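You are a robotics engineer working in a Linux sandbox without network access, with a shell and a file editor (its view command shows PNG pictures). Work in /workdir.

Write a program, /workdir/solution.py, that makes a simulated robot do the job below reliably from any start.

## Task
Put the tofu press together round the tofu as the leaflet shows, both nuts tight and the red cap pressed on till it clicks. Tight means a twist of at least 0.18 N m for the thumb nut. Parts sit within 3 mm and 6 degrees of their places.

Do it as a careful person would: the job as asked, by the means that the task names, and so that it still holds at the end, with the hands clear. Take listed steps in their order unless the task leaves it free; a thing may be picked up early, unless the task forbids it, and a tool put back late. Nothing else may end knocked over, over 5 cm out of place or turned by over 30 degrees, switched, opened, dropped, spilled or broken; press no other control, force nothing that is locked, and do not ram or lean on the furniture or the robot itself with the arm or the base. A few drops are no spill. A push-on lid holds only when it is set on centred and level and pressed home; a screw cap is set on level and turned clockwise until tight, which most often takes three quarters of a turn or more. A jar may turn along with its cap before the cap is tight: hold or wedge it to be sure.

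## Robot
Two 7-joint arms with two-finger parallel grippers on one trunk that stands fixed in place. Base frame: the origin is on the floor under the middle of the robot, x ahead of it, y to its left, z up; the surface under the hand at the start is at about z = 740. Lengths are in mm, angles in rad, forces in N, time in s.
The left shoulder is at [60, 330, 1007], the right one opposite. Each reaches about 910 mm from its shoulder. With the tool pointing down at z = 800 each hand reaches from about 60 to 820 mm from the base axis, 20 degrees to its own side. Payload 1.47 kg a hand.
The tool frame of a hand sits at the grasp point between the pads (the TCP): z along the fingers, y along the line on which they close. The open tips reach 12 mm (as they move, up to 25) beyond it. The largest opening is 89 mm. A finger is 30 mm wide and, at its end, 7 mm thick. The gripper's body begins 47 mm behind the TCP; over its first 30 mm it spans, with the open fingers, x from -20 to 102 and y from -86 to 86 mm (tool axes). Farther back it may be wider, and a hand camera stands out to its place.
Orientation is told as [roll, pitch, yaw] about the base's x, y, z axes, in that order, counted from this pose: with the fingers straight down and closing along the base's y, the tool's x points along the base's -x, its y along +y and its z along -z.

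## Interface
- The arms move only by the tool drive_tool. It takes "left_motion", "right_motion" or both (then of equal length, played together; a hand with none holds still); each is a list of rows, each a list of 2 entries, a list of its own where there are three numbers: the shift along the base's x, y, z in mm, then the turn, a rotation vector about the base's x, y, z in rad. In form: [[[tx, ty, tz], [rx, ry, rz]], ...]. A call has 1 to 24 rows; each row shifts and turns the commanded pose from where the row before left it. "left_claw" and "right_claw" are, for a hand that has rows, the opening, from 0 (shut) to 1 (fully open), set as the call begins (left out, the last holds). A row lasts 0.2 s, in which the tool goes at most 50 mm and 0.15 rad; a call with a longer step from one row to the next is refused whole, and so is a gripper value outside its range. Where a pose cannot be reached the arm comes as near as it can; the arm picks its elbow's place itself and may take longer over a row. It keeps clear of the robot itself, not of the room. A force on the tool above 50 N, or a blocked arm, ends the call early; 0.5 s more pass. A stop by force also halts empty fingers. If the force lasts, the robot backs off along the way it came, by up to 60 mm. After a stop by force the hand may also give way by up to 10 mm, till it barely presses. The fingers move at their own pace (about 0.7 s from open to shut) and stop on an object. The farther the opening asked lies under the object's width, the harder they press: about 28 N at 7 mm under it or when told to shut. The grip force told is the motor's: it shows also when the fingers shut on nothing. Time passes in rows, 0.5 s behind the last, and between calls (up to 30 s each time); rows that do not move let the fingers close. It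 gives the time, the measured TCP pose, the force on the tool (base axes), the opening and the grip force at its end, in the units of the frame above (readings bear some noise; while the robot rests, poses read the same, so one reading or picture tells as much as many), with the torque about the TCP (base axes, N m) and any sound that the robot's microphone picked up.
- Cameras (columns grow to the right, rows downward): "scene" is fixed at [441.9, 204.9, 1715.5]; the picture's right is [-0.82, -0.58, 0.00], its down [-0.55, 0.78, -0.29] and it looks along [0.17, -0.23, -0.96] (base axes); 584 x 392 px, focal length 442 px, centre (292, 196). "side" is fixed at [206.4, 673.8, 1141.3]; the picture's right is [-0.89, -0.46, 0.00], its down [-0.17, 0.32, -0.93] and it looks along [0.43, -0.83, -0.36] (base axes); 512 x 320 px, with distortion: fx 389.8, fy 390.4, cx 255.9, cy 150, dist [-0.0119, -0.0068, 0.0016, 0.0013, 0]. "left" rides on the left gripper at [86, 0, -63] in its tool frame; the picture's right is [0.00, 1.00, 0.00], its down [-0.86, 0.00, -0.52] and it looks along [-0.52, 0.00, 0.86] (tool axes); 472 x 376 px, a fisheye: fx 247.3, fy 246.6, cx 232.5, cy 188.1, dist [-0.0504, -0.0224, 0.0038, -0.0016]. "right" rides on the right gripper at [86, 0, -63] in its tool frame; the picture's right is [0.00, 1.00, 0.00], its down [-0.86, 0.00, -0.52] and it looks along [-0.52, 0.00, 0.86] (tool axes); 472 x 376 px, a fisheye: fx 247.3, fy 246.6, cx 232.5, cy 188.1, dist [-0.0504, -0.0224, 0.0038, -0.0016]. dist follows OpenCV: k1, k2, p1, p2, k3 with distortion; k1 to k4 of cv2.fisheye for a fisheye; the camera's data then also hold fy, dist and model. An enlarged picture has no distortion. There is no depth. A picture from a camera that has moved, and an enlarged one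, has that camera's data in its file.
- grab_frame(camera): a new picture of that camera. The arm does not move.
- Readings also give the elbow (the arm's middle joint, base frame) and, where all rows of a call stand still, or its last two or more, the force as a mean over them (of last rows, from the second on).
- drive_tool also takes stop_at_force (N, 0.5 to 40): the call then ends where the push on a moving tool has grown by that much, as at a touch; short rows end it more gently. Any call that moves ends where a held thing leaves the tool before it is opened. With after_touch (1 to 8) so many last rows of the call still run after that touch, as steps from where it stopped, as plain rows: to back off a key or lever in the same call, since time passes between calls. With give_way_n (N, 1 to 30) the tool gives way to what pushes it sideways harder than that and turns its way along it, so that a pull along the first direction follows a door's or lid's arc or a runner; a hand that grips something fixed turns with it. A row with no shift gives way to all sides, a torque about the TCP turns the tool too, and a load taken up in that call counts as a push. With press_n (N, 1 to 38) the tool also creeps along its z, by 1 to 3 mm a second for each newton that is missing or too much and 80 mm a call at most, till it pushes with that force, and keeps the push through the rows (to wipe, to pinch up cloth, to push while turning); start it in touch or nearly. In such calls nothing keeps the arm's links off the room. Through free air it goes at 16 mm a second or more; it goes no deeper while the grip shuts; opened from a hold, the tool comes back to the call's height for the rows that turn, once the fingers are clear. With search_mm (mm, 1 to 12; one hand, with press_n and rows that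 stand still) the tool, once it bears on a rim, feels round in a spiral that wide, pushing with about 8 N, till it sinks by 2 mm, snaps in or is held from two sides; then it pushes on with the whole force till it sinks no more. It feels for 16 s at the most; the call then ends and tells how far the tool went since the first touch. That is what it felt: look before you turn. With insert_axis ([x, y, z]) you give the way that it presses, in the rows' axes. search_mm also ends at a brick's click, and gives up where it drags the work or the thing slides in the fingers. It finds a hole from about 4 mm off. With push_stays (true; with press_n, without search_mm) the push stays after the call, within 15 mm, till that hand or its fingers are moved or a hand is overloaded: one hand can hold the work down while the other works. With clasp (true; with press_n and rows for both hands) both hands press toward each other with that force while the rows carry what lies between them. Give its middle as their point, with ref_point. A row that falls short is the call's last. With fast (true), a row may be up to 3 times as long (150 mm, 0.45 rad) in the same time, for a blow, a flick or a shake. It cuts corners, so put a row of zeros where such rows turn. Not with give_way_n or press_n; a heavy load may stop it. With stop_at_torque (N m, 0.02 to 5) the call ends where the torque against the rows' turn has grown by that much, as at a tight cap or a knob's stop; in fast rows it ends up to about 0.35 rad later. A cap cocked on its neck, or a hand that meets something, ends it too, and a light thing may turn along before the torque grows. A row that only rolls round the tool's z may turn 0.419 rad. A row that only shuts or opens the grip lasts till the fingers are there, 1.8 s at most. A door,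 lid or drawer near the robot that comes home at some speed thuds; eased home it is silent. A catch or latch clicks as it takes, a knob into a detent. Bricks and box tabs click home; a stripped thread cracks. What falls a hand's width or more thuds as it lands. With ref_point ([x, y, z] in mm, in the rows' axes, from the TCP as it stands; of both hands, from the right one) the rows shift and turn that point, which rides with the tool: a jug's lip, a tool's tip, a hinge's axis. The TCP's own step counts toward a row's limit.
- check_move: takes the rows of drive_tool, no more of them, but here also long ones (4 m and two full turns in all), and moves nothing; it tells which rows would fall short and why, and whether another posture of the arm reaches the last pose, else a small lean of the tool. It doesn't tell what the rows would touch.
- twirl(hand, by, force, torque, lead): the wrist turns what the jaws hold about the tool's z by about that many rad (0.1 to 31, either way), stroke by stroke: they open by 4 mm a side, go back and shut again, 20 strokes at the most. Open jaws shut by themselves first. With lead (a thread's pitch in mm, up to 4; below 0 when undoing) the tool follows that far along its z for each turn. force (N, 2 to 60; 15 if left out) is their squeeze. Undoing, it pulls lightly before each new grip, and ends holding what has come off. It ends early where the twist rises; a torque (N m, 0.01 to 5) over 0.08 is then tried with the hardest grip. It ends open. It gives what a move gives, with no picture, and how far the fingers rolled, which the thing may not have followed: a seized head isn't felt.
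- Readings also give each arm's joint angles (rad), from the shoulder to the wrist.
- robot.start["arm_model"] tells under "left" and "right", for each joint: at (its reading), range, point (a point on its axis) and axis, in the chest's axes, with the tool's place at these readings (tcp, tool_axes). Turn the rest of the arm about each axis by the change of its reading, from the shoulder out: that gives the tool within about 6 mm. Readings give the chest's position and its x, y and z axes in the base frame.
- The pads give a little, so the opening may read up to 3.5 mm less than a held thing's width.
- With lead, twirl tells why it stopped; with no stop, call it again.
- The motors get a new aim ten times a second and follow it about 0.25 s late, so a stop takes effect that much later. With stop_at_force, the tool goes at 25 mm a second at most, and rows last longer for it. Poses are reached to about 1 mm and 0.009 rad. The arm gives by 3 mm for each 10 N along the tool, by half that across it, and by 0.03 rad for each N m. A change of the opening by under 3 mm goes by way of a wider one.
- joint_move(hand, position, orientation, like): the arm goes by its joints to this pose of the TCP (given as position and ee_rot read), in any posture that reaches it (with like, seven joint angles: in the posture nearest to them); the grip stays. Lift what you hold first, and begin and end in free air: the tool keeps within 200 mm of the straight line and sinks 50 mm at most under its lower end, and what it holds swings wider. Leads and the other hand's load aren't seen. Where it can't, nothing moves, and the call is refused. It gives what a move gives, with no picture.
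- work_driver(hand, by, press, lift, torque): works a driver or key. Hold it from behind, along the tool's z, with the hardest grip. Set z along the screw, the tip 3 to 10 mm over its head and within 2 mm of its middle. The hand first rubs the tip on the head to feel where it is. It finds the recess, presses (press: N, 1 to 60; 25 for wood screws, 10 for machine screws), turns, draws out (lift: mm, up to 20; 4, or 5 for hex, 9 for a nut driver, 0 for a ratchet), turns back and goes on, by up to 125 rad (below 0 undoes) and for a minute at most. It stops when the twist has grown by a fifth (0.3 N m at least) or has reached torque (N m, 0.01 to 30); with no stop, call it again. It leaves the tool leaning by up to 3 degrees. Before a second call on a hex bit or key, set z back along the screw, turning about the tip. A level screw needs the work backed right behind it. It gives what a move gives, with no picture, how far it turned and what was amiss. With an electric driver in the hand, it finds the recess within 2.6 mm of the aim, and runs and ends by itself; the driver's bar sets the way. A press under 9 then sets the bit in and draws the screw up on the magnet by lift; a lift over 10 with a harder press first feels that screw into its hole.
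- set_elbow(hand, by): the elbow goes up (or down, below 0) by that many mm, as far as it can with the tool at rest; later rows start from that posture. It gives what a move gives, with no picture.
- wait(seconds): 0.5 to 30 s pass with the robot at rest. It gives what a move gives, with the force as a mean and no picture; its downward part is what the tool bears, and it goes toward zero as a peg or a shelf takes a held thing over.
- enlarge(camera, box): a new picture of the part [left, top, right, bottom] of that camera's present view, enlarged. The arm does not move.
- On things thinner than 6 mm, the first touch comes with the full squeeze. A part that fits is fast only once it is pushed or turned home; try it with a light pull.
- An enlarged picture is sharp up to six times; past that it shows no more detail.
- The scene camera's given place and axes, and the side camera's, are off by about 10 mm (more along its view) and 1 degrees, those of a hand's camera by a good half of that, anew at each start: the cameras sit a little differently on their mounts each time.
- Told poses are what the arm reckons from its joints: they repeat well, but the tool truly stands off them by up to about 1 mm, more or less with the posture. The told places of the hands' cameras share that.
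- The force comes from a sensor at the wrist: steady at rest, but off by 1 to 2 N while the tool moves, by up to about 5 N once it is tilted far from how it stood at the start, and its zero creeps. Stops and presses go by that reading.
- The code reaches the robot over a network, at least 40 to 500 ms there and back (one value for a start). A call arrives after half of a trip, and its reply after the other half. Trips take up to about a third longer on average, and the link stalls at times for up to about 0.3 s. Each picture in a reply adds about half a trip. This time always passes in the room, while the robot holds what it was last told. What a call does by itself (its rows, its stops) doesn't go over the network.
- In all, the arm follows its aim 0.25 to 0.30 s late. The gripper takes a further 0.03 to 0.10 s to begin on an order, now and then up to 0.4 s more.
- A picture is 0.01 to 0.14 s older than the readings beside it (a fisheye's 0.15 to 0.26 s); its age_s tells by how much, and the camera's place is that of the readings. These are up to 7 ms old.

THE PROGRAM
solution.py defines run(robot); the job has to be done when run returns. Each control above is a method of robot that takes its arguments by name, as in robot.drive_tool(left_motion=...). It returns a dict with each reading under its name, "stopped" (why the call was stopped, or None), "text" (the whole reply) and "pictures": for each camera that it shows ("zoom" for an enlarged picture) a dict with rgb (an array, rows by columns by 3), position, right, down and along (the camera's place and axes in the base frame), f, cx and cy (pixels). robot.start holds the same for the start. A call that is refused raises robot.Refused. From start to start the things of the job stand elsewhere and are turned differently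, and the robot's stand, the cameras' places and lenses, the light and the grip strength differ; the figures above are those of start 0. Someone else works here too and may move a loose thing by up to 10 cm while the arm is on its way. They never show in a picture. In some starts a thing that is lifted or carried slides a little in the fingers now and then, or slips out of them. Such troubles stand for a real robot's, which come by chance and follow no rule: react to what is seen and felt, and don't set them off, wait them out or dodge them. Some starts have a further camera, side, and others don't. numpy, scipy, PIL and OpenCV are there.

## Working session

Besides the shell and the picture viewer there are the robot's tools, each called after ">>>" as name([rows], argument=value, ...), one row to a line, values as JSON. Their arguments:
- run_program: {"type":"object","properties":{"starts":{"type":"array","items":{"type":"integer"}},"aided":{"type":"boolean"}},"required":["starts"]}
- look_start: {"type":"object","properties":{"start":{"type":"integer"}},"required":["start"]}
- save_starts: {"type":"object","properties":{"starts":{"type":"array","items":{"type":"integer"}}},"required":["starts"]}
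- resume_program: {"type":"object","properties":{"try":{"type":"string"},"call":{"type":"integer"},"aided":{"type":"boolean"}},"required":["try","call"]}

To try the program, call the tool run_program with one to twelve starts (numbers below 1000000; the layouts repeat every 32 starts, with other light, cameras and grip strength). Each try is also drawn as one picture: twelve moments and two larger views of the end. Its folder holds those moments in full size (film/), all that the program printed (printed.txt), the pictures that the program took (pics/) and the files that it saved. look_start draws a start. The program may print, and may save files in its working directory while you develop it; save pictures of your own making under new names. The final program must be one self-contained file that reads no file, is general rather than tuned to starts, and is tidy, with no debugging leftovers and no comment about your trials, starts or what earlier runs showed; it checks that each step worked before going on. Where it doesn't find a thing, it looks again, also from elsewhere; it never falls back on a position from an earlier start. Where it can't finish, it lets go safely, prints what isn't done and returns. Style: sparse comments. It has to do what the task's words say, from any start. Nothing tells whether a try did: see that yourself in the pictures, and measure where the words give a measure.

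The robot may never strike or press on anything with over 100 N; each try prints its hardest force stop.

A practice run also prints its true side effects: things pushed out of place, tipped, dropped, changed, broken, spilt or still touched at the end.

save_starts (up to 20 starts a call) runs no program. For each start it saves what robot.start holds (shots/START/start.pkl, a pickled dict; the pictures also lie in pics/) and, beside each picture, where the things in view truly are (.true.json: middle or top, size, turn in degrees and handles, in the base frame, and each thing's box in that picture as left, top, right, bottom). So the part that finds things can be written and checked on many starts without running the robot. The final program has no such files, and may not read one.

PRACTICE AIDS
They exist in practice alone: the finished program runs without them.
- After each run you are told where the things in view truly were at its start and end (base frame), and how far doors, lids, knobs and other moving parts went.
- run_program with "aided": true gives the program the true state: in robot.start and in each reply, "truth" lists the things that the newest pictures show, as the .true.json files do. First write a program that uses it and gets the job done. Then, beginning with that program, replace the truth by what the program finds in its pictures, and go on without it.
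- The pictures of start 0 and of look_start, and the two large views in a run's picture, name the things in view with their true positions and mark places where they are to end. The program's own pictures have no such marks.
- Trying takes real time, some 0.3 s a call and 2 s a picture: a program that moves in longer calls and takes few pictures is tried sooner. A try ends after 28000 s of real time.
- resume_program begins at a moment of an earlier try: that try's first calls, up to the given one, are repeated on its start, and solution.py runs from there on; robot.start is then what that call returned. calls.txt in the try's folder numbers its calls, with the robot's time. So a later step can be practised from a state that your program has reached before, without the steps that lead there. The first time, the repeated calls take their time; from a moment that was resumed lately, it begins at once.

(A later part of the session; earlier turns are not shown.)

```bash
cd /workdir && cat src/e_table.py src/f_plan.py
```

```text
# ---------------------------------------------------------------- what lies where

@dataclass(eq=False)
class Thing:
    kind: Kind
    seat: np.ndarray = None     # its place on the base
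    entry: float = 0.0          # how far over that place it may first touch
    pose: np.ndarray = None
    lost_at: np.ndarray = None
    mounted: bool = False
    fast: bool = False          # it has clicked, or is screwed tight

    def lose(self):
        self.lost_at, self.pose, self.mounted = apply(self.pose, self.kind.body.centre), None, False

    def lies_plainly(self):
        """Whether it lies upright on the table, for all that is known."""
        if self.pose is None:
            return self.lost_at is None
        return tilt_of(self.pose) < 0.06 + abs(self.kind.lean) and self.pose[2, 3] < TABLE + 8


def differ(kind, a, b):
    """By how many millimetres and radians two poses of a thing differ."""
    change = inv(a) @ b
    return norm(change[:3, 3]), max(abs(wrap(yaw_of(change), kind.period)) * (kind.period >= PI), tilt_of(change))


class Table:
    def __init__(self, robot):
        self.arms = Arm(robot, "left"), Arm(robot, "right")
        self.scene = Camera(robot, "scene")
        self.leaflet, self.base, self.dish = Thing(LEAFLET), Thing(BASE), Thing(DISH)
        self.parts = [Thing(kind, flat(*place, height), entry) for kind, place, height, entry in (
            (CAP, SPOUT, 30, 10), (GRID, RECESS, 24, 6), (TOFU, RECESS, 40, 0), (MOULD, RECESS, 30, 46),
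            (PLATE, RECESS, 76, 12), (BAR, RECESS, 111, 24), (NUT, POSTS[0], 127, 8), (NUT, POSTS[1], 127, 8))]

    def standing(self, *without):
        without += tuple(arm.load for arm in self.arms)
        return [thing for thing in (self.leaflet, self.base, self.dish, *self.parts)
                if thing.pose is not None and thing not in without]

    def on_base(self):
        return [part for part in self.standing(self.leaflet, self.base, self.dish)
                if part.kind.body.lowest(part.pose) > TABLE + 20
                and norm(apply(inv(self.base.pose) @ part.pose, part.kind.body.centre)[:2] / (115, 72), np.inf) < 1]

    def on_seat(self, part):
        """Whether a part sits in its place; a cap or a nut may still have to be made fast."""
        seat = self.base.pose @ part.seat
        rise = np.clip(part.pose[2, 3] - seat[2, 3], 0, part.entry * (part.kind in (CAP, NUT)))
        shift, turn = differ(part.kind, raised(seat, rise), part.pose)
        return shift < 2.4 and turn < 4 * DEG

    def put(self, thing, pose):
        if thing is self.base and thing.pose is not None:
            for part in self.on_base():
                part.pose = pose @ inv(thing.pose) @ part.pose
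        thing.pose, thing.lost_at = pose, None

    def pair_nuts(self):
        """Gives the left nut to the left stud."""
        a, b = self.parts[-2:]
        if all(nut.pose is not None and nut.lies_plainly() for nut in (a, b)):
            if (a.pose - b.pose)[1, 3] * (self.base.pose @ (a.seat - b.seat))[1, 3] < 0:
                a.seat, b.seat = b.seat, a.seat

    def gap(self, body, pose, *without):
        return min((thing.kind.body.gap(body, inv(thing.pose) @ pose) for thing in self.standing(*without)), default=99)

    def neighbours(self, part, within):
        gaps = {other: other.kind.body.gap(part.kind.body, inv(other.pose) @ part.pose) for other in self.standing(part)}
        return sorted((other for other in gaps if gaps[other] < within), key=gaps.get)

    def room(self, arm, pose, width, *without):
        """Free space round hand and forearm. The fingers get by with a third as much."""
        fingers, rest = hand_bodies(round(width))
        if fingers.lowest(pose) < TABLE + 1:
            return 0
        wrist = arm.wrist(pose)
        forearm = wrist + np.outer((0, 70, 140), unit(arm.shoulder - wrist))
        return min(3 * self.gap(fingers, pose, *without), self.gap(rest, pose, *without),
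                   rest.lowest(pose) - TABLE, wrist[2] - 70 - TABLE,
                   *(t.kind.body.distance(apply(inv(t.pose), forearm)) - 70 for t in self.standing(*without)))

    def skyline(self, cell, margin):
        """A map of how high things stand, indexed by x / cell and (y + 1000) / cell."""
        heights = np.zeros((2000 // cell,) * 2, np.float32)
        boxes = [box for thing in self.standing() for box in apply(thing.pose, thing.kind.body.corners)]
        for box in sorted(boxes, key=lambda box: box[:, 2].max()):
            outline = ((box[:, 1::-1] + (1000, 0)) / cell).round().astype(np.int32)
            cv2.fillConvexPoly(heights, cv2.convexHull(outline), box[:, 2].max() - TABLE)
        return cv2.dilate(heights, cv2.getStructuringElement(cv2.MORPH_ELLIPSE, (2 * margin // cell + 1,) * 2))

    def look(self, camera, box=None):
        view = camera.look(box)
        for arm in self.arms:
            arm.mask(view, own=arm.camera is camera)
        return view

    def blockers(self, thing, guess=None):
        """(shape, pose) of all that may hide a thing. What is on the base goes along with a guess at its pose."""
        riding = self.on_base() if thing is self.base and thing.pose is not None else []
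        return ([(other.kind.shape, guess @ inv(thing.pose) @ other.pose if other in riding else other.pose)
                 for other in self.standing(thing, self.dish, self.leaflet)]
                + [(arm.load.kind.shape, arm.pose @ arm.held) for arm in self.arms if arm.load])

    def measure(self, views, thing, guesses, doubt=LYING):
        return fit(views, thing.kind.shape, guesses, doubt, blockers=self.blockers(thing, guesses[0]))

    def follow(self, view, thing, least=0.8):
        """Measures a thing anew if it shows about where it was."""
        share, pose = self.measure([view], thing, [thing.pose])
        if share > least:
            self.put(thing, pose)
        return share > least

    def candidates(self, view, thing):
        taken = [other.pose for other in self.standing(thing) if other.kind.colour is thing.kind.colour]
        poses = []
        for score, pose in spot(view, thing.kind, frame((0, 0, TABLE), (0, thing.kind.lean, 0))):
            if score > 0.35 and all(norm((pose - other)[:2, 3]) > 25 for other in poses + taken):
                poses.append(pose)
        if self.dish.pose is not None and thing in self.parts:
            poses = [raised(p, 4 * (DISH.body.distance(apply(inv(self.dish.pose), [p[:3, 3]])) < 3)) for p in poses]
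        return poses[:3]

    def identify(self, view, thing, pose, doubt=LYING):
        """The exact pose of a thing that seems to be about there, or None if it is something else."""
        share, pose = self.measure([view], thing, [pose], doubt)
        if thing is self.base and share < 0.93:
            share, pose = max((self.measure([view], thing, [pose @ flat(0, 0, 0, turn)], doubt) for turn in (0, PI)),
                              key=lambda item: item[0])
        if thing.kind.colour is GREEN and slotted(view, pose) != (thing.kind is GRID):
            return None
        return pose if share > (0.72 if thing is self.base else 0.65) else None

    def find(self, view, thing):
        """Looks for a thing in a hand's picture."""
        if thing.pose is not None and self.follow(view, thing):
            return True
        for pose in self.candidates(view, thing) if thing.lies_plainly() else []:
            pose = self.identify(view, thing, pose)
            if pose is not None:
                self.put(thing, pose)
                return True
        return thing.pose is not None and self.follow(view, thing, 0.65)

    def close_up(self, view, kind, pose):
        pixels = view.project(pose, np.vstack(kind.shape.corners))
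        box = self.scene.square((pixels.min(0) + pixels.max(0)) / 2, 0.6 * np.ptp(pixels, axis=0).max())
        return self.look(self.scene, box)

    def survey(self):
        """Brings all that the scene camera shows up to date. Gives the things that it saw."""
        view, seen = self.look(self.scene), []
        for thing in (self.leaflet, self.base, self.dish, *self.parts)[:None if self.scene.calibrated else 2]:
            if thing.mounted or any(thing is arm.load for arm in self.arms):
                continue
            if thing.lies_plainly() and self.find_from_afar(view, thing):
                seen.append(thing)
            if thing.pose is not None and thing is not self.dish and (thing in seen or thing is self.leaflet):
                view.cover(thing.pose, thing.kind.shape.corners, 2)
        return seen

    def find_from_afar(self, view, thing):
        guesses = self.candidates(view, thing)
        for guess in guesses if thing.pose is not None else []:
            turn = wrap(yaw_of(guess) - yaw_of(thing.pose), PI)
            if norm((guess - thing.pose)[:2, 3]) < 14 and (abs(turn) < 0.15 or thing.kind.period < PI):
                return True
        if thing.pose is not None and view.shows(view.project(thing.pose, thing.kind.body.points)).mean() < 0.8:
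            return False
        for guess in guesses:
            if thing in (self.leaflet, self.dish):
                pose = fit([view], thing.kind.shape, [guess])[1]
            else:
                pose = self.identify(self.close_up(view, thing.kind, guess), thing, guess, AFAR)
                if pose is None:
                    continue
                pose = flat(*view.on_level(view.project(pose, [(0, 0, 0)])[0], guess[2, 3]), yaw_of(pose))
            self.put(thing, pose)
            return True
        return False

    def align_scene(self):
        """Corrects the scene camera's pose, so that it sees the base where a hand measured it."""
        view = self.look(self.scene)
        self.scene.calibrated = True
        for guess in self.candidates(view, self.base):
            guess = flat(*guess[:3, 3], yaw_of(self.base.pose))
            share, seen = fit([self.close_up(view, BASE, guess)], BASE.shape, [guess], AFAR)
            if share > 0.6:
                self.scene.correction = inv(view.mount) @ self.base.pose @ inv(seen) @ view.mount
                self.leaflet.pose = None
                return

    def without_lookalikes(self, views, part):
        """The views, with the other things that could pass for this part left out of account."""
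        views = list(views)
        for view, other in itertools.product(views, self.standing(part)):
            if other is self.leaflet or other.kind.colour is part.kind.colour and (other.fast or not other.mounted):
                view.cover(other.pose, other.kind.shape.corners, 2)
            elif other is self.base and part.kind is NUT:
                view.cover(other.pose, BASE.shape.corners[1:], 1)
        return views

    def patches(self, view, part):
        """Places where a picture shows a patch that could be this part, however it lies; the likeliest first."""
        view, = self.without_lookalikes([view], part)
        blobs = cv2.morphologyEx((colour_votes(view, part.kind) > 0).astype(np.uint8), cv2.MORPH_OPEN, np.ones((2, 2)))
        _, _, stats, middles = cv2.connectedComponentsWithStats(blobs)
        face, found = np.ptp(part.kind.body.points, axis=0)[:2].prod(), []
        for area, middle in zip(stats[1:, 4], middles[1:]):
            place = view.on_level(middle, TABLE + 20)
            size = area / view.scale(place) ** 2 / face
            if 0.12 < size < 2.5 and 220 < place[0] < 1000 and abs(place[1]) < 650:
                found.append((abs(math.log(size)) + (0 if part.lost_at is None else norm(place - part.lost_at) / 120), place))
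        return [place for _, place in sorted(found, key=lambda item: item[0])][:3]

    def make_out(self, views, part, middle):
        """Finds how a part lies, whichever way up, from close views of it. Tells whether that worked."""
        kind, centre, blockers, found = part.kind, part.kind.body.centre, self.blockers(part), []
        views = self.without_lookalikes(views, part)
        guesses = [pose for score, pose in tumbles(views, kind, middle, blockers) if score > 0.3]
        twists = (PI, 0, 0), (PI / 2, 0, 0), (-PI / 2, 0, 0), (0, 0, kind.period / 2)
        guesses += [pose @ turned(np.eye(4), twist, centre) for pose in guesses[:3] for twist in twists]
        guesses += [flat(*middle, k * kind.period / 3) @ frame(rotvec=(over, 0, 0)) @ frame(-centre)
                    for over in (0, PI) for k in range(3 * (kind.period < PI))]
        for guess in guesses:
            agree, pose = refine(views, kind.shape, guess, FALLEN, frame(apply(guess, centre)), blockers)
            afloat = abs(min(kind.body.lowest(pose) - TABLE, max(0, self.gap(kind.body, pose, part)))) > 3
            if agree.mean() > 0.68 + 0.15 * afloat:
                found.append(((agree.sum() - (~agree).sum()) / (1 + afloat), pose))
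        if found:
            self.put(part, self.settled(part, max(found, key=lambda item: item[0])[1]))
        return bool(found)

    def settled(self, part, pose):
        """A measured pose, made level if it nearly is."""
        stance, pose = part.kind.stance(pose)
        up = (pose @ frame(rotvec=-np.radians(stance.turn)))[:3, 2]
        if up[2] > math.cos(0.02 + 1.5 / part.kind.body.radius):
            pose = turned(pose, np.cross(up, UP), apply(pose, part.kind.body.centre))
            gap = part.kind.body.lowest(pose) - TABLE
            pose = raised(pose, -gap * (gap < 2.5))
        return pose


# ---------------------------------------------------------------- planning

LIFT = 25.0
CRUISE = TABLE + 185


@dataclass(eq=False)
class Grasp:
    cost: float
    hold: np.ndarray    # the tool in the part's frame
    shut: np.ndarray    # the same, once the fingers have turned the part square
    width: float
    opening: float
    depth: float        # how far the fingers go in from clear over the part
    tilt: float
    square: bool        # the pads lie flat on the part
    rest: np.ndarray    # how the part is put down on the table
    tips: bool          # whether that tips it over


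def lets_go(tool, width):
    """Whether the hand can open at this pose over a table at height 0."""
    return (tool[2, 2] < -0.55 and hand_bodies(round(width + 12))[1].lowest(tool) > 12
            and all(hand_bodies(round(w))[0].lowest(tool) > 1.5 for w in (width, width + 12)))


@functools.lru_cache(None)
def grasps(kind, stance):
    """Ways to take a part, the plainest first. A leaning hand reaches farther."""
    lying = kind.resting(frame(rotvec=np.radians(stance.turn)))
    small, tumbled = kind.period < PI, stance.tip is not None
    all_round = small and abs(lying[2, 2]) > 0.5
    signs = (1, -1)[:tumbled * (1 + (kind.two_faced or stance.turn == OVER))]
    tipped = [kind.resting(frame(rotvec=sign * np.radians(stance.tip)) @ lying) for sign in signs]
    slants = np.array([0, -1, 1, -2, 2]) * DEG
    skews = 12 * slants[:1 if tumbled else {NUT: 3, CAP: 1}.get(kind, 5)]
    styles = [(roll, skew, 7 if small else 18, 0) for roll in 7.5 * slants for skew in skews]
    styles += [(0, 0, 18, 0)] if small else [(0, 0, 7, 0), (0, 0, 7, 1)]
    found = []
    for turn in np.arange(0, 6.28, max(kind.period, PI / 8) if all_round else PI / 2):
        posed = lying if all_round else flat(0, 0, 0, turn) @ lying
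        spun = flat(0, 0, 0, turn * all_round)
        *others, box = sorted(apply(posed, kind.body.corners), key=lambda box: box[:, 2].max())
        (length, width, _), middle, top = np.ptp(box, axis=0), box.mean(0), box[:, 2].max()
        if width > 70:
            continue
        ledge = max([0] + [other[:, 2].max() for other in others if other[:, 2].max() < stance.grip])
        for slide, tilt, (roll, skew, spare, shallow) in itertools.product(
                np.linspace(-1, 1, 5) * min(kind.slide, length / 2), np.arange(-30, 56, 5 if small else 10) * DEG, styles):
            rise, end, sin, cos = abs(math.sin(roll)), tip(width), math.sin(tilt), math.cos(tilt)
            opening = min(width + spare + (9 if small else 32) * abs(skew) + (top - stance.grip) * rise, WIDEST)
            low = max(stance.grip, shallow * (top - 7), ledge + 1.5 + (opening / 2 + 7) * rise - (end - tip(opening)) * cos)
            back = end * sin if tumbled else math.copysign(max(0, end * abs(sin) - 16 * cos + 2), tilt)
            hand = frame(rotvec=(roll, 0, 0)) @ tool_pose((-back, 0, (low - top) / 2 + end * cos + 16 * abs(sin)),
                                                          PI, (0, -tilt, 0))
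            hold, shut = (inv(posed) @ flat(middle[0] + slide, middle[1], (top + low) / 2, s) @ hand for s in (skew, 0))
            aside, _, ahead = apply(inv(shut), kind.body.centre) * (small and (tumbled or slide != 0))
            if low + width / 2 * rise > top - 3 or abs(aside) > 11 or ahead > end + 1:
                continue
            rest = next((pose for pose in tipped if lets_go(pose @ shut, width)), lying)
            cost = (max(abs(tilt), tilt_of(rest @ shut @ DOWN)) + (3 - 2.5 * tumbled) * abs(roll) + 4 * abs(skew)
                    + abs(slide) / 80 + (18 - spare) / 50 + 0.4 * shallow + max(0, ahead - end + 3) / 15
                    + 1.5 * (tumbled and rest is lying))
            found.append(Grasp(cost, spun @ hold, spun @ shut, width, opening, (top - low + 7) / cos, tilt,
                               roll == skew == 0, rest @ inv(spun), rest is not lying))
    return sorted(found, key=lambda grasp: grasp.cost)


class Planner:
    def __init__(self, table):
        self.table = table

    def strain(self, arm, pose, width, part, lift=LIFT):
        """How awkward a pose is; infinite if it is out of reach or too tight."""
        room = self.table.room(arm, pose, width, part) if pose[2, 2] < -0.5 and arm.reaches(pose, lift) else 0
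        return math.inf if room < 8 else max(0, 20 - room) / 20 + max(0, 15 - arm.slack(pose)) / 100

    def picks(self, part, to_seat):
        """(arm, grasp, seat) for taking a part, the best first; the seat is turned to suit the grasp."""
        kind, options, best = part.kind, [], math.inf
        stance, steepest = kind.stance(part.pose)[0], {NUT: 0.0, CAP: 0.4}.get(kind, 0.6)
        for grasp, arm in itertools.product(grasps(kind, stance), self.table.arms):
            if grasp.cost > best + 0.4:
                break
            if to_seat and (stance.tip or not grasp.square or abs(grasp.tilt) > steepest):
                continue
            pick = part.pose @ grasp.hold
            cost = grasp.cost + self.strain(arm, pick, grasp.opening, part)
            if (cost == math.inf or kind.body.gap(hand_bodies(round(grasp.opening))[1], grasp.hold) < 6
                    or self.table.room(arm, pick @ frame((0, 0, -grasp.depth)), grasp.opening, part) < 8):
                continue
            cost += 0.06 * abs(arm.winding(pick) - arm.winding(arm.pose)) + norm((pick - arm.pose)[:2, 3]) / 1500
            for turn in np.arange(0, 6.28, max(kind.period, PI / 4)) if to_seat else [0]:
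                seat, extra = part.seat @ flat(0, 0, 0, turn), 0
                if to_seat:
                    place = self.table.base.pose @ seat @ grasp.hold
                    extra = self.strain(arm, raised(place, 6), grasp.width + 12, part, part.entry + 18)
                    extra += 0.05 * abs(arm.winding(place) - arm.winding(pick))
                    if kind is NUT and abs(arm.winding(place) - 3.05 - 2.25 * arm.side) > 0.4:
                        continue
                if extra < math.inf:
                    options.append((cost + extra, arm, grasp, seat if to_seat else None))
                    best = min(best, cost + extra)
        return [option[1:] for option in sorted(options, key=lambda option: option[0])]

    def free_places(self, arm, rest, avoid):
        """Tool poses that lay the held part on a free spot of the table, handy for both arms."""
        body, tips = arm.load.kind.body, arm.grasp.tips
        tool = arm.load.kind.resting(rest) @ inv(arm.held)
        tool = raised(tool, max(0, 1.6 - min(hand_bodies(round(arm.width + more))[0].lowest(tool) for more in (0, 12))))
        here, home = arm.pose[:2, 3], self.table.base.pose[:2, 3]
        yaw = swing_and_yaw(arm.pose)[1] - swing_and_yaw(tool)[1]

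        def detour(spot):
            handy = min(other.slack(other.upright((*spot, TABLE + 60), PI)) for other in self.table.arms)
            return norm(spot - here) + 0.5 * norm(spot - home) + 500 * (handy < 20)

        spots = sorted(np.mgrid[340 + 64 * tips:661:32, -320:321:32].reshape(2, -1).T, key=detour)
        for margin, place, turn in itertools.product((40, 22), spots, sorted(np.arange(-6, 6) * PI / 6, key=abs)):
            goal = flat(*place, TABLE, yaw + turn) @ tool
            pose = goal @ arm.held
            gap = min([self.table.gap(body, pose)] + [BASE.body.gap(body, inv(base) @ pose) for base in avoid])
            if gap > margin * (1 + 0.6 * tips) and self.strain(arm, goal, arm.width + 12, arm.load) < 0.2 + 0.4 * tips:
                yield goal

    def outlook(self, arm, place, winding):
        """A free pose from which the hand's camera sees a place."""
        pose = arm.drawn_in(arm.upright((*place[:2], TABLE + 200), winding) @ frame((40, 0, 0)))
        while self.table.room(arm, pose, arm.width) < 20 or norm((pose[:3, 3] - arm.shoulder)[:2]) < 200:
            pose = arm.drawn_in(shifted(pose, (math.copysign(10, 450 - pose[0, 3]), 0, 4)))
        return pose

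    def low_course(self, arm, goal):
        """The course from which a load would fall least far: round what stands between rather than over it."""
        cell = 4
        skyline, outline = self.table.skyline(cell, 16), apply(arm.held, arm.load.kind.body.points)

        def risk(course):
            cells = ((np.array([apply(pose, outline)[:, :2] for pose in course]) + (0, 1000)) / cell).round().astype(int)
            heights = skyline[cells[..., 0], cells[..., 1]].max(1)
            steps = norm(np.diff(cells, axis=0), axis=2).mean(1)
            return (12 + np.maximum(heights[:-1], heights[1:])) @ steps + 10 * heights.max()

        courses = [arm.course(goal)]
        for heading in yaw_of(self.table.base.pose) + np.arange(8) * PI / 4:
            gate = shifted(goal, apply(flat(0, 0, 0, heading), (130, 0, 0)))
            straight = arm.course(gate)
            for swerve in (0, -70, 70, -140, 140):
                via = shifted(straight[len(straight) // 2], swerve * unit(np.cross(UP, (gate - arm.pose)[:3, 3])))
                if all(arm.reaches(p) and p[0, 3] > 340 and abs(p[1, 3]) < 420 for p in (via, gate)):
                    courses.append(arm.course(via) + arm.course(gate, via)[1:] + arm.course(goal, gate)[1:])
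        return min(courses, key=risk)

    def way(self, arm, goal):
        """Poses that lead to the goal clear of all that stands between. A load stays as low as it can."""
        course = self.low_course(arm, goal) if arm.load else arm.course(goal)
        lowest = min(arm.pose[2, 3], goal[2, 3])
        if not arm.load and len(course) > 3:
            lowest = max(lowest, CRUISE)

        def at(pose, z):
            return arm.drawn_in(raised(pose, z - pose[2, 3]))

        def free(pose):
            if arm.load:
                body, placed = arm.load.kind.body, pose @ arm.held
                if min(self.table.gap(body, placed), body.lowest(placed) - TABLE) < 14:
                    return False
            return self.table.room(arm, pose, arm.width) > 20

        levels = np.arange(lowest, TABLE + 340, 10)
        heights = [next((z for z in levels if free(at(pose, z))), TABLE + 340) for pose in course[:-1]]
        heights = np.array([max(arm.pose[2, 3], heights[0]), *heights[1:], goal[2, 3]])
        heights = np.minimum(np.maximum.accumulate(heights), np.maximum.accumulate(heights[::-1])[::-1])
        heights = [heights[max(i - 1, 0):i + 2].max() for i in range(len(course))]
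        return ([at(arm.pose, z) for z in np.arange(arm.pose[2, 3] + 40, heights[0], 40)]
                + [at(pose, z) for pose, z in zip(course, heights)]
                + [at(goal, z) for z in np.arange(goal[2, 3] + 40, heights[-1], 40)[::-1]] + [goal])

    def workable(self, base, spare=0.0):
        """Whether an upright hand gets over each stud, and the base is well on the table."""
        return apply(base, BASE.body.points)[:, 0].min() > 300 and all(
            max(arm.slack(arm.upright(apply(base, (*post, STUD_TOP + 55)), PI)) for arm in self.table.arms) > spare
            for post in POSTS)

    def pulls(self, wedged):
        """(parts in the way, post, shift, poses passed) for drawing the base within reach and off a wedged part."""
        base, options = self.table.base, []
        around = self.table.standing(base, *self.table.on_base())

        def gap(pose, thing):
            return BASE.body.gap(thing.kind.body, inv(pose) @ thing.pose)

        for post, heading in itertools.product(POSTS, np.arange(0, 6.28, PI / 12)):
            step, trailing, passed = 10 * np.array([math.cos(heading), math.sin(heading), 0]), base.pose, []
            for count in range(1, 26):
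                # The base moves somewhere between going straight and trailing freely behind its post.
                held = apply(trailing, (*post, 0))
                lever = held - trailing[:3, 3]
                trailing = shifted(turned(trailing, np.cross(lever, step) / (lever @ lever + 90 ** 2), held), step)
                passed += [shifted(base.pose, count * step), trailing]
                if all(self.workable(pose, 8) and (not wedged or gap(pose, wedged) > 35) for pose in passed[-2:]):
                    in_way = [thing for thing in around
                              if min(gap(pose, thing) for pose in passed) < min(18, gap(base.pose, thing) - 3)]
                    if all(thing in self.table.parts and thing is not wedged for thing in in_way):
                        cost = 10 * count + 200 * len(in_way) + 150 * differ(BASE, base.pose, trailing)[1]
                        options.append((cost, in_way, post, count * step, passed))
                    break
        return [option[1:] for option in sorted(options, key=lambda option: option[0])]

    def post_holds(self, post, shift):
        """(arm, tool pose) for taking a post of the base under its thread."""
        base = self.table.base
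        for tilt, arm, winding in itertools.product(np.arange(0, 51, 10) * DEG, self.table.arms,
                                                    PI + np.array([0, 0.4, -0.4, 0.8, -0.8, 1.6, -1.6])):
            point = apply(base.pose, (*post, 100))
            pose = arm.upright(point, winding) @ frame(rotvec=(0, tilt, 0)) @ frame((0, 0, -14))
            if (BASE.body.gap(hand_bodies(36)[1], inv(base.pose) @ pose) > 8 and self.strain(arm, pose, 36, base, 50) < 0.3
                    and arm.reaches(shifted(pose, shift), 50)
                    and self.table.room(arm, shifted(pose, shift), 36, base, *self.table.on_base()) > 14):
                yield arm, pose
```

```bash
cd /workdir && cat src/g_job.py; cat t/debug.py; cat t/tr.sh; cat t/summ.py
```

```text
# ---------------------------------------------------------------- the job

ATTEMPTS = 6


class Job:
    def __init__(self, robot):
        self.robot = robot
        self.table = Table(robot)
        self.planner = Planner(self.table)
        self.arms, self.base, self.parts = self.table.arms, self.table.base, self.table.parts
        self.shaken = False     # something may have fallen on what is already put together

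    def travel(self, arm, goal):
        arm.sweep(self.planner.way(arm, goal))
        if norm((goal - arm.pose)[:3, 3]) > 3:
            arm.settle(goal, 0)

    def park(self, arm):
        place = arm.shoulder + (240, 70 * arm.side, 0)
        if norm(place - arm.pose[:3, 3]) > 10:
            arm.sweep(self.planner.way(arm, arm.upright(place, np.clip(arm.joints[6] + PI, 1, 5.2))))
            arm.unwind_shoulder()

    def use(self, arm):
        self.park(self.arms[arm is self.arms[0]])
        if not arm.camera.calibrated:
            self.calibrate(arm)
        return arm

    def nearer_arm(self, place):
        return self.use(self.arms[bool(place[1] < 0)])

    def views_round(self, arm, place, count=4, radius=None):
        """Pictures of a place from all round; with a radius, close ones."""
        if arm.width < 80:
            arm.grip(WIDEST)
        for winding in np.linspace(0.8, 5.4, count)[::1 if arm.joints[6] < 0 else -1]:
            self.travel(arm, self.planner.outlook(arm, place, winding))
            yield self.table.look(arm.camera, radius and arm.camera.fisheye_box(place, radius))

    def calibrate(self, arm):
        """Looks at the base from all round, to learn how the hand's camera sits."""
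        sightings, base = [], self.base.pose
        for view in self.views_round(arm, base[:3, 3], 5):
            for guess in self.table.candidates(view, self.base)[:1] + [base]:
                pose = self.table.identify(view, self.base, guess, LOOSE)
                if pose is not None:
                    sightings.append((view, pose))
                    base = flat(*pose[:2, 3], TABLE, yaw_of(pose))
                    break
        if len(sightings) < 4:
            raise Setback(f"the {arm.name} camera does not find the base")
        arm.camera.correction, base = fit_camera(sightings)
        arm.camera.calibrated = True
        self.table.put(self.base, base)

    def overviews(self):
        for arm, (x, y) in itertools.product(self.arms, ((360, 340), (600, 380), (640, 110), (380, 110))):
            self.park(self.arms[arm is self.arms[0]])
            self.travel(arm, arm.drawn_in(arm.upright((x, y * arm.side, TABLE + 230), 0.5)))
            yield self.table.look(arm.camera)

    def signs_of(self, part):
        """Places where a missing part may be."""
        yield from self.table.patches(self.table.look(self.table.scene), part)
        if part.lost_at is not None:
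            yield part.lost_at
        for view in self.overviews():
            yield from self.table.patches(view, part)[:1]

    def inspect(self, part, place):
        arm, kind = self.nearer_arm(place), part.kind
        middle = gather(self.table.without_lookalikes(self.views_round(arm, place), part), kind, place)
        return middle is not None and self.table.make_out(
            self.views_round(self.nearer_arm(middle), middle, radius=1.3 * kind.body.radius + 20), part, middle)

    def search(self, thing):
        """Finds a thing: from afar with the arms out of the way, then with the hands' cameras."""
        for arm in self.arms:
            self.park(arm)
        if thing in self.table.survey():
            return
        if thing is self.base:
            found = any(self.table.find(view, thing) for view in self.overviews())
        else:
            found = any(self.inspect(thing, place) for place in self.signs_of(thing))
        if not found:
            thing.lost_at = None
            raise Setback(f"the {thing.kind.name} is not to be seen")

    def see_base(self, view):
        if not self.table.find(view, self.base):
            raise Setback("the base is no longer where it was")

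    def choose(self, part, to_seat):
        for direct in (True, False)[not to_seat:]:
            for arm, grasp, seat in self.planner.picks(part, direct)[:12]:
                self.use(arm)
                poses = [part.pose @ grasp.hold] + ([self.base.pose @ seat @ grasp.hold] if direct else [])
                if arm.can_pass(*(p for pose in poses for p in (arm.drawn_in(raised(pose, 100)), pose))):
                    return arm, grasp, seat
        raise Setback(f"no hand gets at the {part.kind.name}")

    def approach(self, part, to_seat):
        """Brings open fingers to just over a part, by sight. Gives arm, grasp and seat."""
        kind, looked = part.kind, False
        for _ in range(8):
            arm, grasp, seat = self.choose(part, to_seat)
            near = part.pose @ grasp.hold @ frame((0, 0, -grasp.depth))
            hover = arm.drawn_in(raised(near, 55))
            arrived = looked and norm((hover - arm.pose)[:2, 3]) < 25 and norm(turn_of(inv(hover) @ arm.pose)) < 0.25
            if not arrived:
                self.travel(arm, hover)
            if abs(arm.width - grasp.opening) > 1.5:
                arm.grip(grasp.opening)
            if arrived:
                arm.settle(near, 1)
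            before, view = part.pose, self.table.look(arm.camera)
            looked = self.table.find(view, part)
            if kind is CAP and abs(before[2, 2]) > 0.99:
                part.pose = shifted(before, (part.pose - before)[:3, 3])
            change = inv(before) @ part.pose
            if arrived and looked and norm(change[:3, 3]) < 3 and norm(turn_of(change)) < 0.08:
                return arm, grasp, seat
            if not arrived and not looked:
                part.lose()
                raise Setback(f"the {kind.name} is no longer where it was")
            for other in self.table.neighbours(part, 60):
                if not other.mounted:
                    self.table.follow(view, other, 0.85)
        part.lose()
        raise Setback(f"the {kind.name} does not stay put")

    def seize(self, part, to_seat):
        """Shuts the fingers on a part. Gives the arm, and the seat if the grasp serves for putting it there."""
        kind = part.kind
        arm, grasp, seat = self.approach(part, to_seat)
        pick = part.pose @ grasp.hold
        if arm.feel((pick - arm.pose)[:3, 3], 4, step=3)["stopped"] and arm.pose[2, 3] > pick[2, 3] + 3:
            part.lose()
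            raise Setback(f"the fingers met something beside the {kind.name}")
        for extra in np.arange(0, 2.5, 0.35):
            arm.grip(grasp.width - kind.squeeze - extra)
            if arm.squeeze > 2.6 or kind is not TOFU:
                break
        if arm.squeeze < 2 or arm.width > grasp.width + 8:
            part.lose()
            raise Setback(f"the fingers did not shut on the {kind.name}")
        arm.load, arm.grasp, arm.held = part, grasp, inv(arm.pose) @ pick @ inv(grasp.shut)
        arm.held[1, 3] = inv(grasp.shut)[1, 3]
        return arm, seat

    def take(self, part, to_seat):
        arm, seat = self.seize(part, to_seat)
        if arm.feel(LIFT * UP, 8, step=4.5)["stopped"]:
            arm.release().lose()
            raise Setback(f"the {part.kind.name} does not come up")
        self.see_load(arm, *[PINCHED] * (part.kind.period < PI))
        self.table.survey()
        return arm, seat

    def see_load(self, arm, *doubts):
        """Measures how the part lies in the fingers. Gives the picture."""
        kind, views = arm.load.kind, [self.table.look(arm.camera)]
        if kind is BAR:
            views.append(self.table.look(arm.camera, arm.camera.fisheye_box(apply(arm.pose, (85, 0, 12)), 26)))
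        best, held, skew = 0, arm.held, turn_of(arm.grasp.shut @ inv(arm.grasp.hold))
        guesses = [arm.pose @ held @ turned(np.eye(4), k * skew, apply(inv(held), (0, 0, 15)))
                   for k in np.linspace(0, 1, 1 + int(norm(skew) / 0.1))]
        for doubt in (*doubts, GRIPPED, FALLEN):
            share, pose = fit(views, kind.shape, guesses, doubt, arm.pose)
            if share > best + 0.07:
                best, arm.held = share, inv(arm.pose) @ pose
            if best > 0.88:
                break
        if best < 0.62:
            arm.held = held
            raise Setback(f"the {kind.name} has shifted in the fingers")
        return views[0]

    def let_go(self, arm):
        arm.release()
        arm.grip(arm.width + 12)
        if arm.grasp.tips or not arm.grasp.square:
            arm.feel(-arm.pose[:3, 2] * (arm.grasp.depth + 10), 8, step=4.5)
        arm.rise(65)

    def lay_down(self, arm, avoid=()):
        part = arm.load
        goals = (goal for rest in (arm.grasp.rest, DOWN @ arm.held)
                 for goal in itertools.islice(self.planner.free_places(arm, rest, avoid), 20))
        goal = next((goal for goal in goals if arm.can_pass(raised(goal, LIFT), goal)), None)
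        if goal is None:
            raise Setback(f"there is no free place for the {part.kind.name}")
        self.travel(arm, raised(goal, 18))
        arm.feel(-24 * UP, 2.5, step=2)
        self.let_go(arm)
        part.pose = self.table.settled(part, raised(part.pose, TABLE - part.kind.body.lowest(part.pose)))
        if arm.grasp.tips or not part.lies_plainly():
            part.lose()

    def move_aside(self, part, avoid=()):
        self.lay_down(self.take(part, False)[0], avoid)
        if part.pose is None:
            self.search(part)

    def draw_base(self, wedged=None):
        """Draws the base by a post, to within reach and off a wedged part."""
        for in_way, post, shift, passed in self.planner.pulls(wedged):
            if not any(self.planner.post_holds(post, shift)):
                continue
            for part in in_way:
                self.move_aside(part, passed)
            for arm, pose in self.planner.post_holds(post, shift):
                if self.use(arm).can_pass(raised(pose, 50), pose, shifted(pose, shift)):
                    return self.pull_post(arm, inv(self.base.pose) @ pose, shift)
        raise Setback("the base cannot be drawn to a better place")

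    def pull_post(self, arm, hold, shift):
        start = self.base.pose
        self.travel(arm, arm.drawn_in(raised(start @ hold, 70)))
        arm.grip(36)
        self.see_base(self.table.look(arm.camera))
        if differ(BASE, start, self.base.pose)[0] > 10:
            raise Setback("the base is no longer where it was")
        arm.settle(raised(self.base.pose @ hold, 50), 1)
        if arm.feel(-50 * UP, 5, step=5)["stopped"]:
            raise Setback("the fingers met something beside the post")
        arm.grip(7)
        if abs(arm.width - 14) > 3:
            raise Setback("the fingers did not shut on the post")
        arm.feel(shift, 25, step=5)
        self.table.put(self.base, shifted(self.base.pose, (arm.pose - self.base.pose @ hold)[:3, 3] * (1, 1, 0)))
        arm.grip(36)
        arm.rise(80)
        self.see_base(self.table.look(arm.camera))

    def make_room(self, part):
        """Moves away whatever keeps the fingers from a part."""
        for other in self.table.neighbours(part, 30):
            if other is self.base and part not in self.table.on_base():
                self.draw_base(part)
            elif other in self.parts and not other.mounted and self.planner.picks(other, False):
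                self.move_aside(other)
            else:
                continue
            part.lose()
            return self.search(part)
        raise Setback(f"no hand gets at the {part.kind.name}")

    def aim(self, arm, seat):
        """Measures base and held part in one picture. Gives the tool's pose with the part on its seat."""
        for attempt in range(4):
            goal = flat(*self.base.pose[:3, 3], yaw_of(self.base.pose)) @ seat @ inv(arm.held)
            over = raised(goal, arm.load.entry + 23)
            if attempt and norm((over - arm.pose)[:3, 3]) < 8:
                return goal
            if arm.slack(over) < -8 or self.table.room(arm, raised(goal, 6), arm.width) < 4:
                break
            self.travel(arm, over)
            self.see_base(self.see_load(arm, STEADY))
        raise Setback(f"the {arm.load.kind.name} cannot be put in as it is held")

    def insert(self, arm, seat):
        """Lowers the held part onto its seat; a cap or a nut only as far as it goes by itself."""
        part = arm.load
        near_enough = {CAP: 9.5, NUT: 9.5, GRID: 3}.get(part.kind, 4.5)
        for offset in ((0, 0, 0), (0, 0, 0), (0.8, 0, 0), (-0.8, 0, 0), (0, 0.8, 0), (0, -0.8, 0)):
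            goal = self.aim(arm, seat @ frame(offset))
            arm.settle(raised(goal, part.entry + 4), 3 if part.kind in (GRID, BAR, NUT) else 1)
            for force in (3, 6, 6):
                arm.feel((goal[2, 3] - 4 - arm.pose[2, 3]) * UP, force, step=1.5)
                short = arm.pose[2, 3] - goal[2, 3]
                if short < near_enough:
                    return
                if part.kind is not BAR or short > part.entry - 1:
                    break
            arm.rise(part.entry + 23 - short)
        raise Setback(f"the {part.kind.name} does not go down onto its seat")

    def press_home(self, arm):
        arm.load.fast = any(arm.feel(-18 * UP, force).get("heard") for force in (16, 22))
        if not arm.load.fast:
            raise Setback("the cap did not click")
        self.let_go(arm)

    def screw_down(self, arm):
        """Runs the held nut down its stud, stroke by stroke, and tightens it."""
        arm.spin(arm.stroke(), PITCH, stop_at_torque=0.15)
        nut = arm.release()
        for _ in range(14):
            arm.grip(NUT_WIDTH + 11)
            arm.spin(-(arm.stroke(-1) // NUT.period) * NUT.period)
            arm.grip(NUT_WIDTH - 3)
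            if arm.squeeze < 1:
                break
            if arm.spin(arm.stroke(), PITCH, stop_at_torque=0.15) and self.tighten(arm):
                nut.fast = True
                arm.grip(NUT_WIDTH + 12)
                return arm.rise(65)
        nut.lose()
        raise Setback("the nut does not get tight")

    def tighten(self, arm):
        """Turns with the hardest grip till the twist is well over the mark or the jaws begin to give."""
        arm.grip(0)
        flats, twists = arm.width, []
        while arm.stroke() > -0.3 and len(twists) < 30:
            arm.spin(0.06)
            twists.append(arm.twist)
            flats, twist = min(flats, arm.width), np.mean(twists[-5:])
            if len(twists) > 6 and twist > 0.4 or arm.width > flats + 0.9:
                return twist > 0.2
            if len(twists) > 8 and twist < 0.06:
                break
        return False

    def sits(self, views, part):
        """Whether the pictures show a part in its place."""
        seat = self.base.pose @ part.seat
        turns = np.arange(3) * NUT.period / 3 if part.kind is NUT else [0]
        share, part.pose = self.table.measure(views, part, [seat @ flat(0, 0, 0, turn) for turn in turns])
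        return share > 0.55 and self.table.on_seat(part)

    def verify(self, arm, part):
        view = self.table.look(arm.camera)
        self.see_base(view)
        if not self.sits([view], part):
            part.lose()
            raise Setback(f"the {part.kind.name} does not sit in its place")
        part.mounted = True

    def check_stack(self):
        """Looks whether the uppermost of the loosely stacked parts is still in its place."""
        for part in [part for part in self.parts if part.mounted and not part.fast][-1:]:
            place = self.base.pose[:3, 3]
            views = list(self.views_round(self.nearer_arm(place), place))
            self.see_base(views[0])
            if not self.sits(views, part):
                part.lose()
                raise Setback(f"the {part.kind.name} has left its place")
        self.shaken = False

    def get_bearings(self):
        self.search(self.base)
        self.park(self.nearer_arm(self.base.pose[:3, 3]))
        self.table.align_scene()

    def fetch(self, part):
        """Takes a part in a grasp that serves for its seat; frees, rights or shifts it first where need be."""
        for _ in range(7):
            if not self.planner.picks(part, False):
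                self.make_room(part)
            elif self.shaken and not part.lies_plainly():
                self.move_aside(part)
            else:
                if self.shaken:
                    self.check_stack()
                if not self.planner.workable(self.base.pose):
                    self.draw_base()
                self.table.pair_nuts()
                arm, seat = self.take(part, True)
                if seat is not None:
                    return arm, seat
                self.lay_down(arm)
                if part.pose is None:
                    self.search(part)
        raise Setback(f"no hand can bring the {part.kind.name} to its place")

    def mount(self, part):
        if not self.table.on_seat(part):
            part.fast = False
            for other in self.table.on_base()[::-1]:
                if other is not part and not other.mounted:
                    self.move_aside(other)
            arm, seat = self.fetch(part)
            self.insert(arm, seat)
        elif part.kind in (CAP, NUT) and not part.fast:
            arm, _ = self.seize(part, True)
            arm.feel(-3 * UP, 3)
        else:
            part.mounted = True
            return
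        {CAP: self.press_home, NUT: self.screw_down}.get(part.kind, self.let_go)(arm)
        self.verify(arm, part)

    def clear_hands(self):
        for arm in sorted(self.arms, key=lambda arm: arm.pose[2, 3]):
            if arm.load and arm.feel(20 * UP, 8, step=4.5)["stopped"]:
                arm.release().lose()
            if arm.load:
                self.table.survey()
                self.lay_down(arm)
            elif arm.squeeze > 1:
                arm.grip(arm.width + 10)
            self.park(arm)

    def assemble(self):
        setbacks, tidy = collections.Counter(), False
        while todo := [part for part in self.parts if not part.mounted]:
            try:
                if not tidy:
                    self.clear_hands()
                if not self.table.scene.calibrated:
                    self.get_bearings()
                self.table.survey()
                for part in todo:
                    if part.pose is None and (part is todo[0] or part.lost_at is not None):
                        self.search(part)
                self.mount(todo[0])
                tidy = True
            except (Setback, self.robot.Refused) as setback:
                print(f"Setback: {setback}.")
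                tidy, self.shaken = False, True
                setbacks[todo[0]] += 1
                if setbacks[todo[0]] == ATTEMPTS:
                    return

    def withdraw(self):
        for _ in range(3):
            with contextlib.suppress(Setback, self.robot.Refused):
                return self.clear_hands()


def run(robot):
    job = Job(robot)
    job.assemble()
    job.withdraw()
    left = [part.kind.name for part in job.parts if not part.mounted]
    print("Not in place: " + ", ".join(left) + "." if left else "The press is put together.")


# ======== debug appendix
import pickle, time, traceback
np.set_printoptions(precision=2, suppress=True, linewidth=170)
_N = {'press base': BASE, 'drain grid': GRID, 'firm tofu block': TOFU, 'tofu mould': MOULD, 'press plate': PLATE, 'cross bar': BAR, 'thumb nut': NUT, 'spout cap': CAP, 'tofu dish': DISH}
class _D: t = 0; n = 0; truth = []; job = None; log = None; pics = 0; last = {}; t0 = time.time(); quiet = False
def _p(*a):
    _D.log.write(f"[{_D.n} {_D.t:.0f}s] " + ' '.join(str(x) for x in a) + '\n'); _D.log.flush()
class _Robot:
    def __init__(s, r): s.r = r; s.start = r.start; s.Refused = r.Refused
    def __getattr__(s, name):
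        def call(**k):
            try: r = getattr(s.r, name)(**k)
            except s.r.Refused as e: _p('REFUSED', name, e); raise
            finally: _D.n += 1
            _D.t = r.get('time_s', _D.t)
            if name == 'enlarge':
                _D.truth = r.get('truth') or []; _D.pic = r['pictures']['zoom']
            elif name == 'check_move':
                if any('fall short' in x for x in r): _p('check', r['text'][:260].replace('\n', ' '))
            else:
                h = k.get('hand') or ('left' if 'left_motion' in k else 'right')
                o = {a: round(b * (WIDEST if 'claw' in a else 1), 1) for a, b in k.items() if 'motion' not in a and isinstance(b, (int, float))}
                extra = [l[:170] for l in r['text'].split('\n') if l and not l.startswith(('left_', 'right_', 'chest', 'time_s', 'stopped')) and 'joints allow' not in l]
                rows = np.array(k.get(h + '_motion', np.zeros((1, 2, 3))))
                _p('  .', h[0], len(rows) if name == 'drive_tool' else name, rows[:, 0].sum(0).round(1), o or '', r[h + '_position'], 'F', r[h + '_wrist_force'], 'M', r[h + '_moment'][2], 'w', r[h + '_width'], r[h + '_grasp_force'], 'j7', r[h + '_joint angles'][6], 'el', np.array(r[h + '_joint angles'][:6]), (r['stopped'] or '')[:45], *extra)
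            return r
        return call
def _wrap(cls, name, before=None, after=None):
    f = getattr(cls, name)
    def g(*a, **k):
        if before: before(*a, **k)
        r = f(*a, **k)
        if after: after(r, *a, **k)
        return r
    setattr(cls, name, g)
def _looked(v, table, cam, box=None):
    _D.pics += 1
    pickle.dump(dict(pic=_D.pic, cam=cam.name, corr=cam.correction, mount=cam.mount, wood=cam.wood, clear=np.packbits(v.clear), truth=_D.truth, n=_D.n,
                     arms=[(a.pose, a.width, a.load and a.load.kind.name, a.held) for a in table.arms], cams=[(c.correction, c.calibrated, c.wood) for c in (table.scene, *(a.camera for a in table.arms))],
                     things=[(t.kind.name, t.pose, t.mounted) for t in (table.leaflet, table.base, table.dish, *table.parts)]), open(f'v{_D.pics:03d}.pkl', 'wb'))
    _p('look', cam.name, f'v{_D.pics:03d}')
    for t in _D.truth:
        key = t['name']; c = np.array(t['centre']); old = _D.last.setdefault(key, [])
        if all(norm(c - o) > 3 for o in old[-(2 if 'nut' in key else 1):]):
            if len(old) > ('nut' in key): _p('   moved', key, c, t['yaw'], t['tilt'])
            if 'nut' in key and len(old) >= 2:
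                keep = [o for o in old[-2:] if any(u['name'] == key and norm(o - u['centre']) < 3 for u in _D.truth)]
                old += keep[:1] or old[-2:-1]
            old.append(c)
_wrap(Table, 'look', after=_looked)
def _err(kind, p):
    c = apply(p, (0, 0, kind.body.corners[..., 2].max() / 2))
    ts = [t for t in _D.truth if _N.get(t['name']) is kind]
    if not ts: return ''
    t = min(ts, key=lambda t: norm(t['centre'] - c))
    return f"err {(c - t['centre']).round(1)} {wrap(yaw_of(p) - (t['yaw'] + 22.5 * (kind is NUT)) * DEG, kind.period) / DEG:.1f} tilt {tilt_of(p) / DEG:.0f}/{t['tilt']}"
_fit = fit
def fit(views, shape, guesses, *a, **k):
    q, p = _fit(views, shape, guesses, *a, **k)
    kind = next(x for x in (*_N.values(), LEAFLET) if x.shape is shape)
    if q > 0: _p('   fit', kind.name, f'{q:.2f}', p[:3, 3].round(1), f'{yaw_of(p) / DEG:.1f}', (p[:2, 2] / DEG).round(1), 'd', (p - guesses[0])[:3, 3].round(1), _err(kind, p))
    return q, p
_gather = gather
def gather(views, kind, near):
    m = _gather(views, kind, near); _p('GATHER', kind.name, f'v{_D.pics:03d}', np.round(near).tolist(), None if m is None else m.round(1).tolist(), '' if m is None else _err(kind, frame(m - kind.body.centre))); return m
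_wrap(Table, 'make_out', after=lambda r, s, v, part, m: _p('MADE_OUT', part.kind.name, f'v{_D.pics:03d}', m.round(1).tolist(), r and (part.kind.stance(part.pose)[0].turn, part.pose[:3, 3].round(1), _err(part.kind, part.pose))))
for _m in ('calibrate', 'search', 'inspect', 'take', 'lay_down', 'draw_base', 'make_room', 'move_aside', 'check_stack', 'insert', 'screw_down', 'tighten', 'verify', 'mount', 'clear_hands'):
    _wrap(Job, _m, before=lambda s, *a, _m=_m, **k: _p('==' if _m == 'mount' else '--', _m, *[x.kind.name if isinstance(x, Thing) else x.name for x in a if isinstance(x, (Thing, Arm))], f'real {time.time() - _D.t0:.0f} cpu {time.process_time():.0f}'))
_wrap(Job, 'choose', after=lambda r, *a: _p('chose', r[0].name, f'tilt {r[1].tilt / DEG:.0f} cost {r[1].cost:.2f} open {r[1].opening:.0f}', 'tips' if r[1].tips else 'relay' if r[2] is None else ''))
_wrap(Setback, '__init__', before=lambda s, m: _p('!! SETBACK', m))
_run = run
def run(robot):
    _D.log = open('trace.txt', 'w')
    try: _run(_Robot(robot))
    except Exception: print(traceback.format_exc())
    print(f'calls {_D.n} pictures {_D.pics} sim {_D.t:.0f} real {time.time() - _D.t0:.0f} cpu {time.process_time():.0f}')
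#!/bin/bash
# tr.sh RUN.START from to
d=$(ls -d /workdir/runs/$(printf %03d ${1%.*})_start${1#*.})
awk -F'[][ ]' -v a=$2 -v b=$3 '$2>=a && $2<=b' $d/trace.txt | sed 's/ el \[[^]]*\]//; s/{.stop_at_force.: /f/; s/{.stop_at_torque.: /t/; s/{.[a-z]*_claw.: /claw /; s/stopped in row/STOP/; s/ (.* hand): the \(force\|torque\)[a-z ]\{0,12\}//' | grep -v "look\|leaflet\|dish" | cut -c1-170
import re,glob,sys,numpy as np
np.set_printoptions(precision=1,suppress=True,linewidth=200)
for d in sorted(glob.glob('/workdir/runs/%03d_*'%int(sys.argv[1])),key=lambda d:int(d.split('start')[1])):
    L=open(d+'/trace.txt').read().split('\n');J=[];tw=[];cur=None;ins={};part=None;F=0;heard=set()
    for l in L:
        m=re.search(r'\. ([lr]) .* F \[([^\]]*)\] M (\S+) w (\S+) (\S+) j7 (\S+) el \[([^\]]*)\](.*)',l)
        if '== mount' in l: part=l.split()[4]
        if '-- tighten' in l: cur=[];tw.append(cur)
        elif '-- ' in l: cur=None
        if '-- insert' in l: ins.setdefault(part,0);inins=True
        elif '-- ' in l: inins=False
        if m:
            J.append(np.r_[np.array(m.group(7).split(),float),float(m.group(6))]);F=max(F,np.linalg.norm(eval(m.group(2))))
            if cur is not None: cur.append(float(m.group(3)))
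            if 'heard' in m.group(8): heard.add(part+':'+m.group(8).split('heard')[1][1:22].strip())
        if 'fit base' in l and inins: ins[part]+=1
    J=np.array(J)
    print(d.split('start')[1],'lean %.2f j3 %.1f j7 %.2f F %.0f'%(abs(np.sin(J[:,1])*np.sin(J[:,2]))[8:].max(),abs(J[8:,2]).max(),abs(J[:,6]).max(),F),'leant',sum('leant' in l for l in L),'jm',sum('joint_move' in l for l in L),'elb',sum('set_elbow' in l for l in L),'tw',[round(float(np.convolve(t,np.ones(3)/3).max()),2) for t in tw],{k:v for k,v in ins.items() if v>1+(k=='nut')},*sorted(heard))
```

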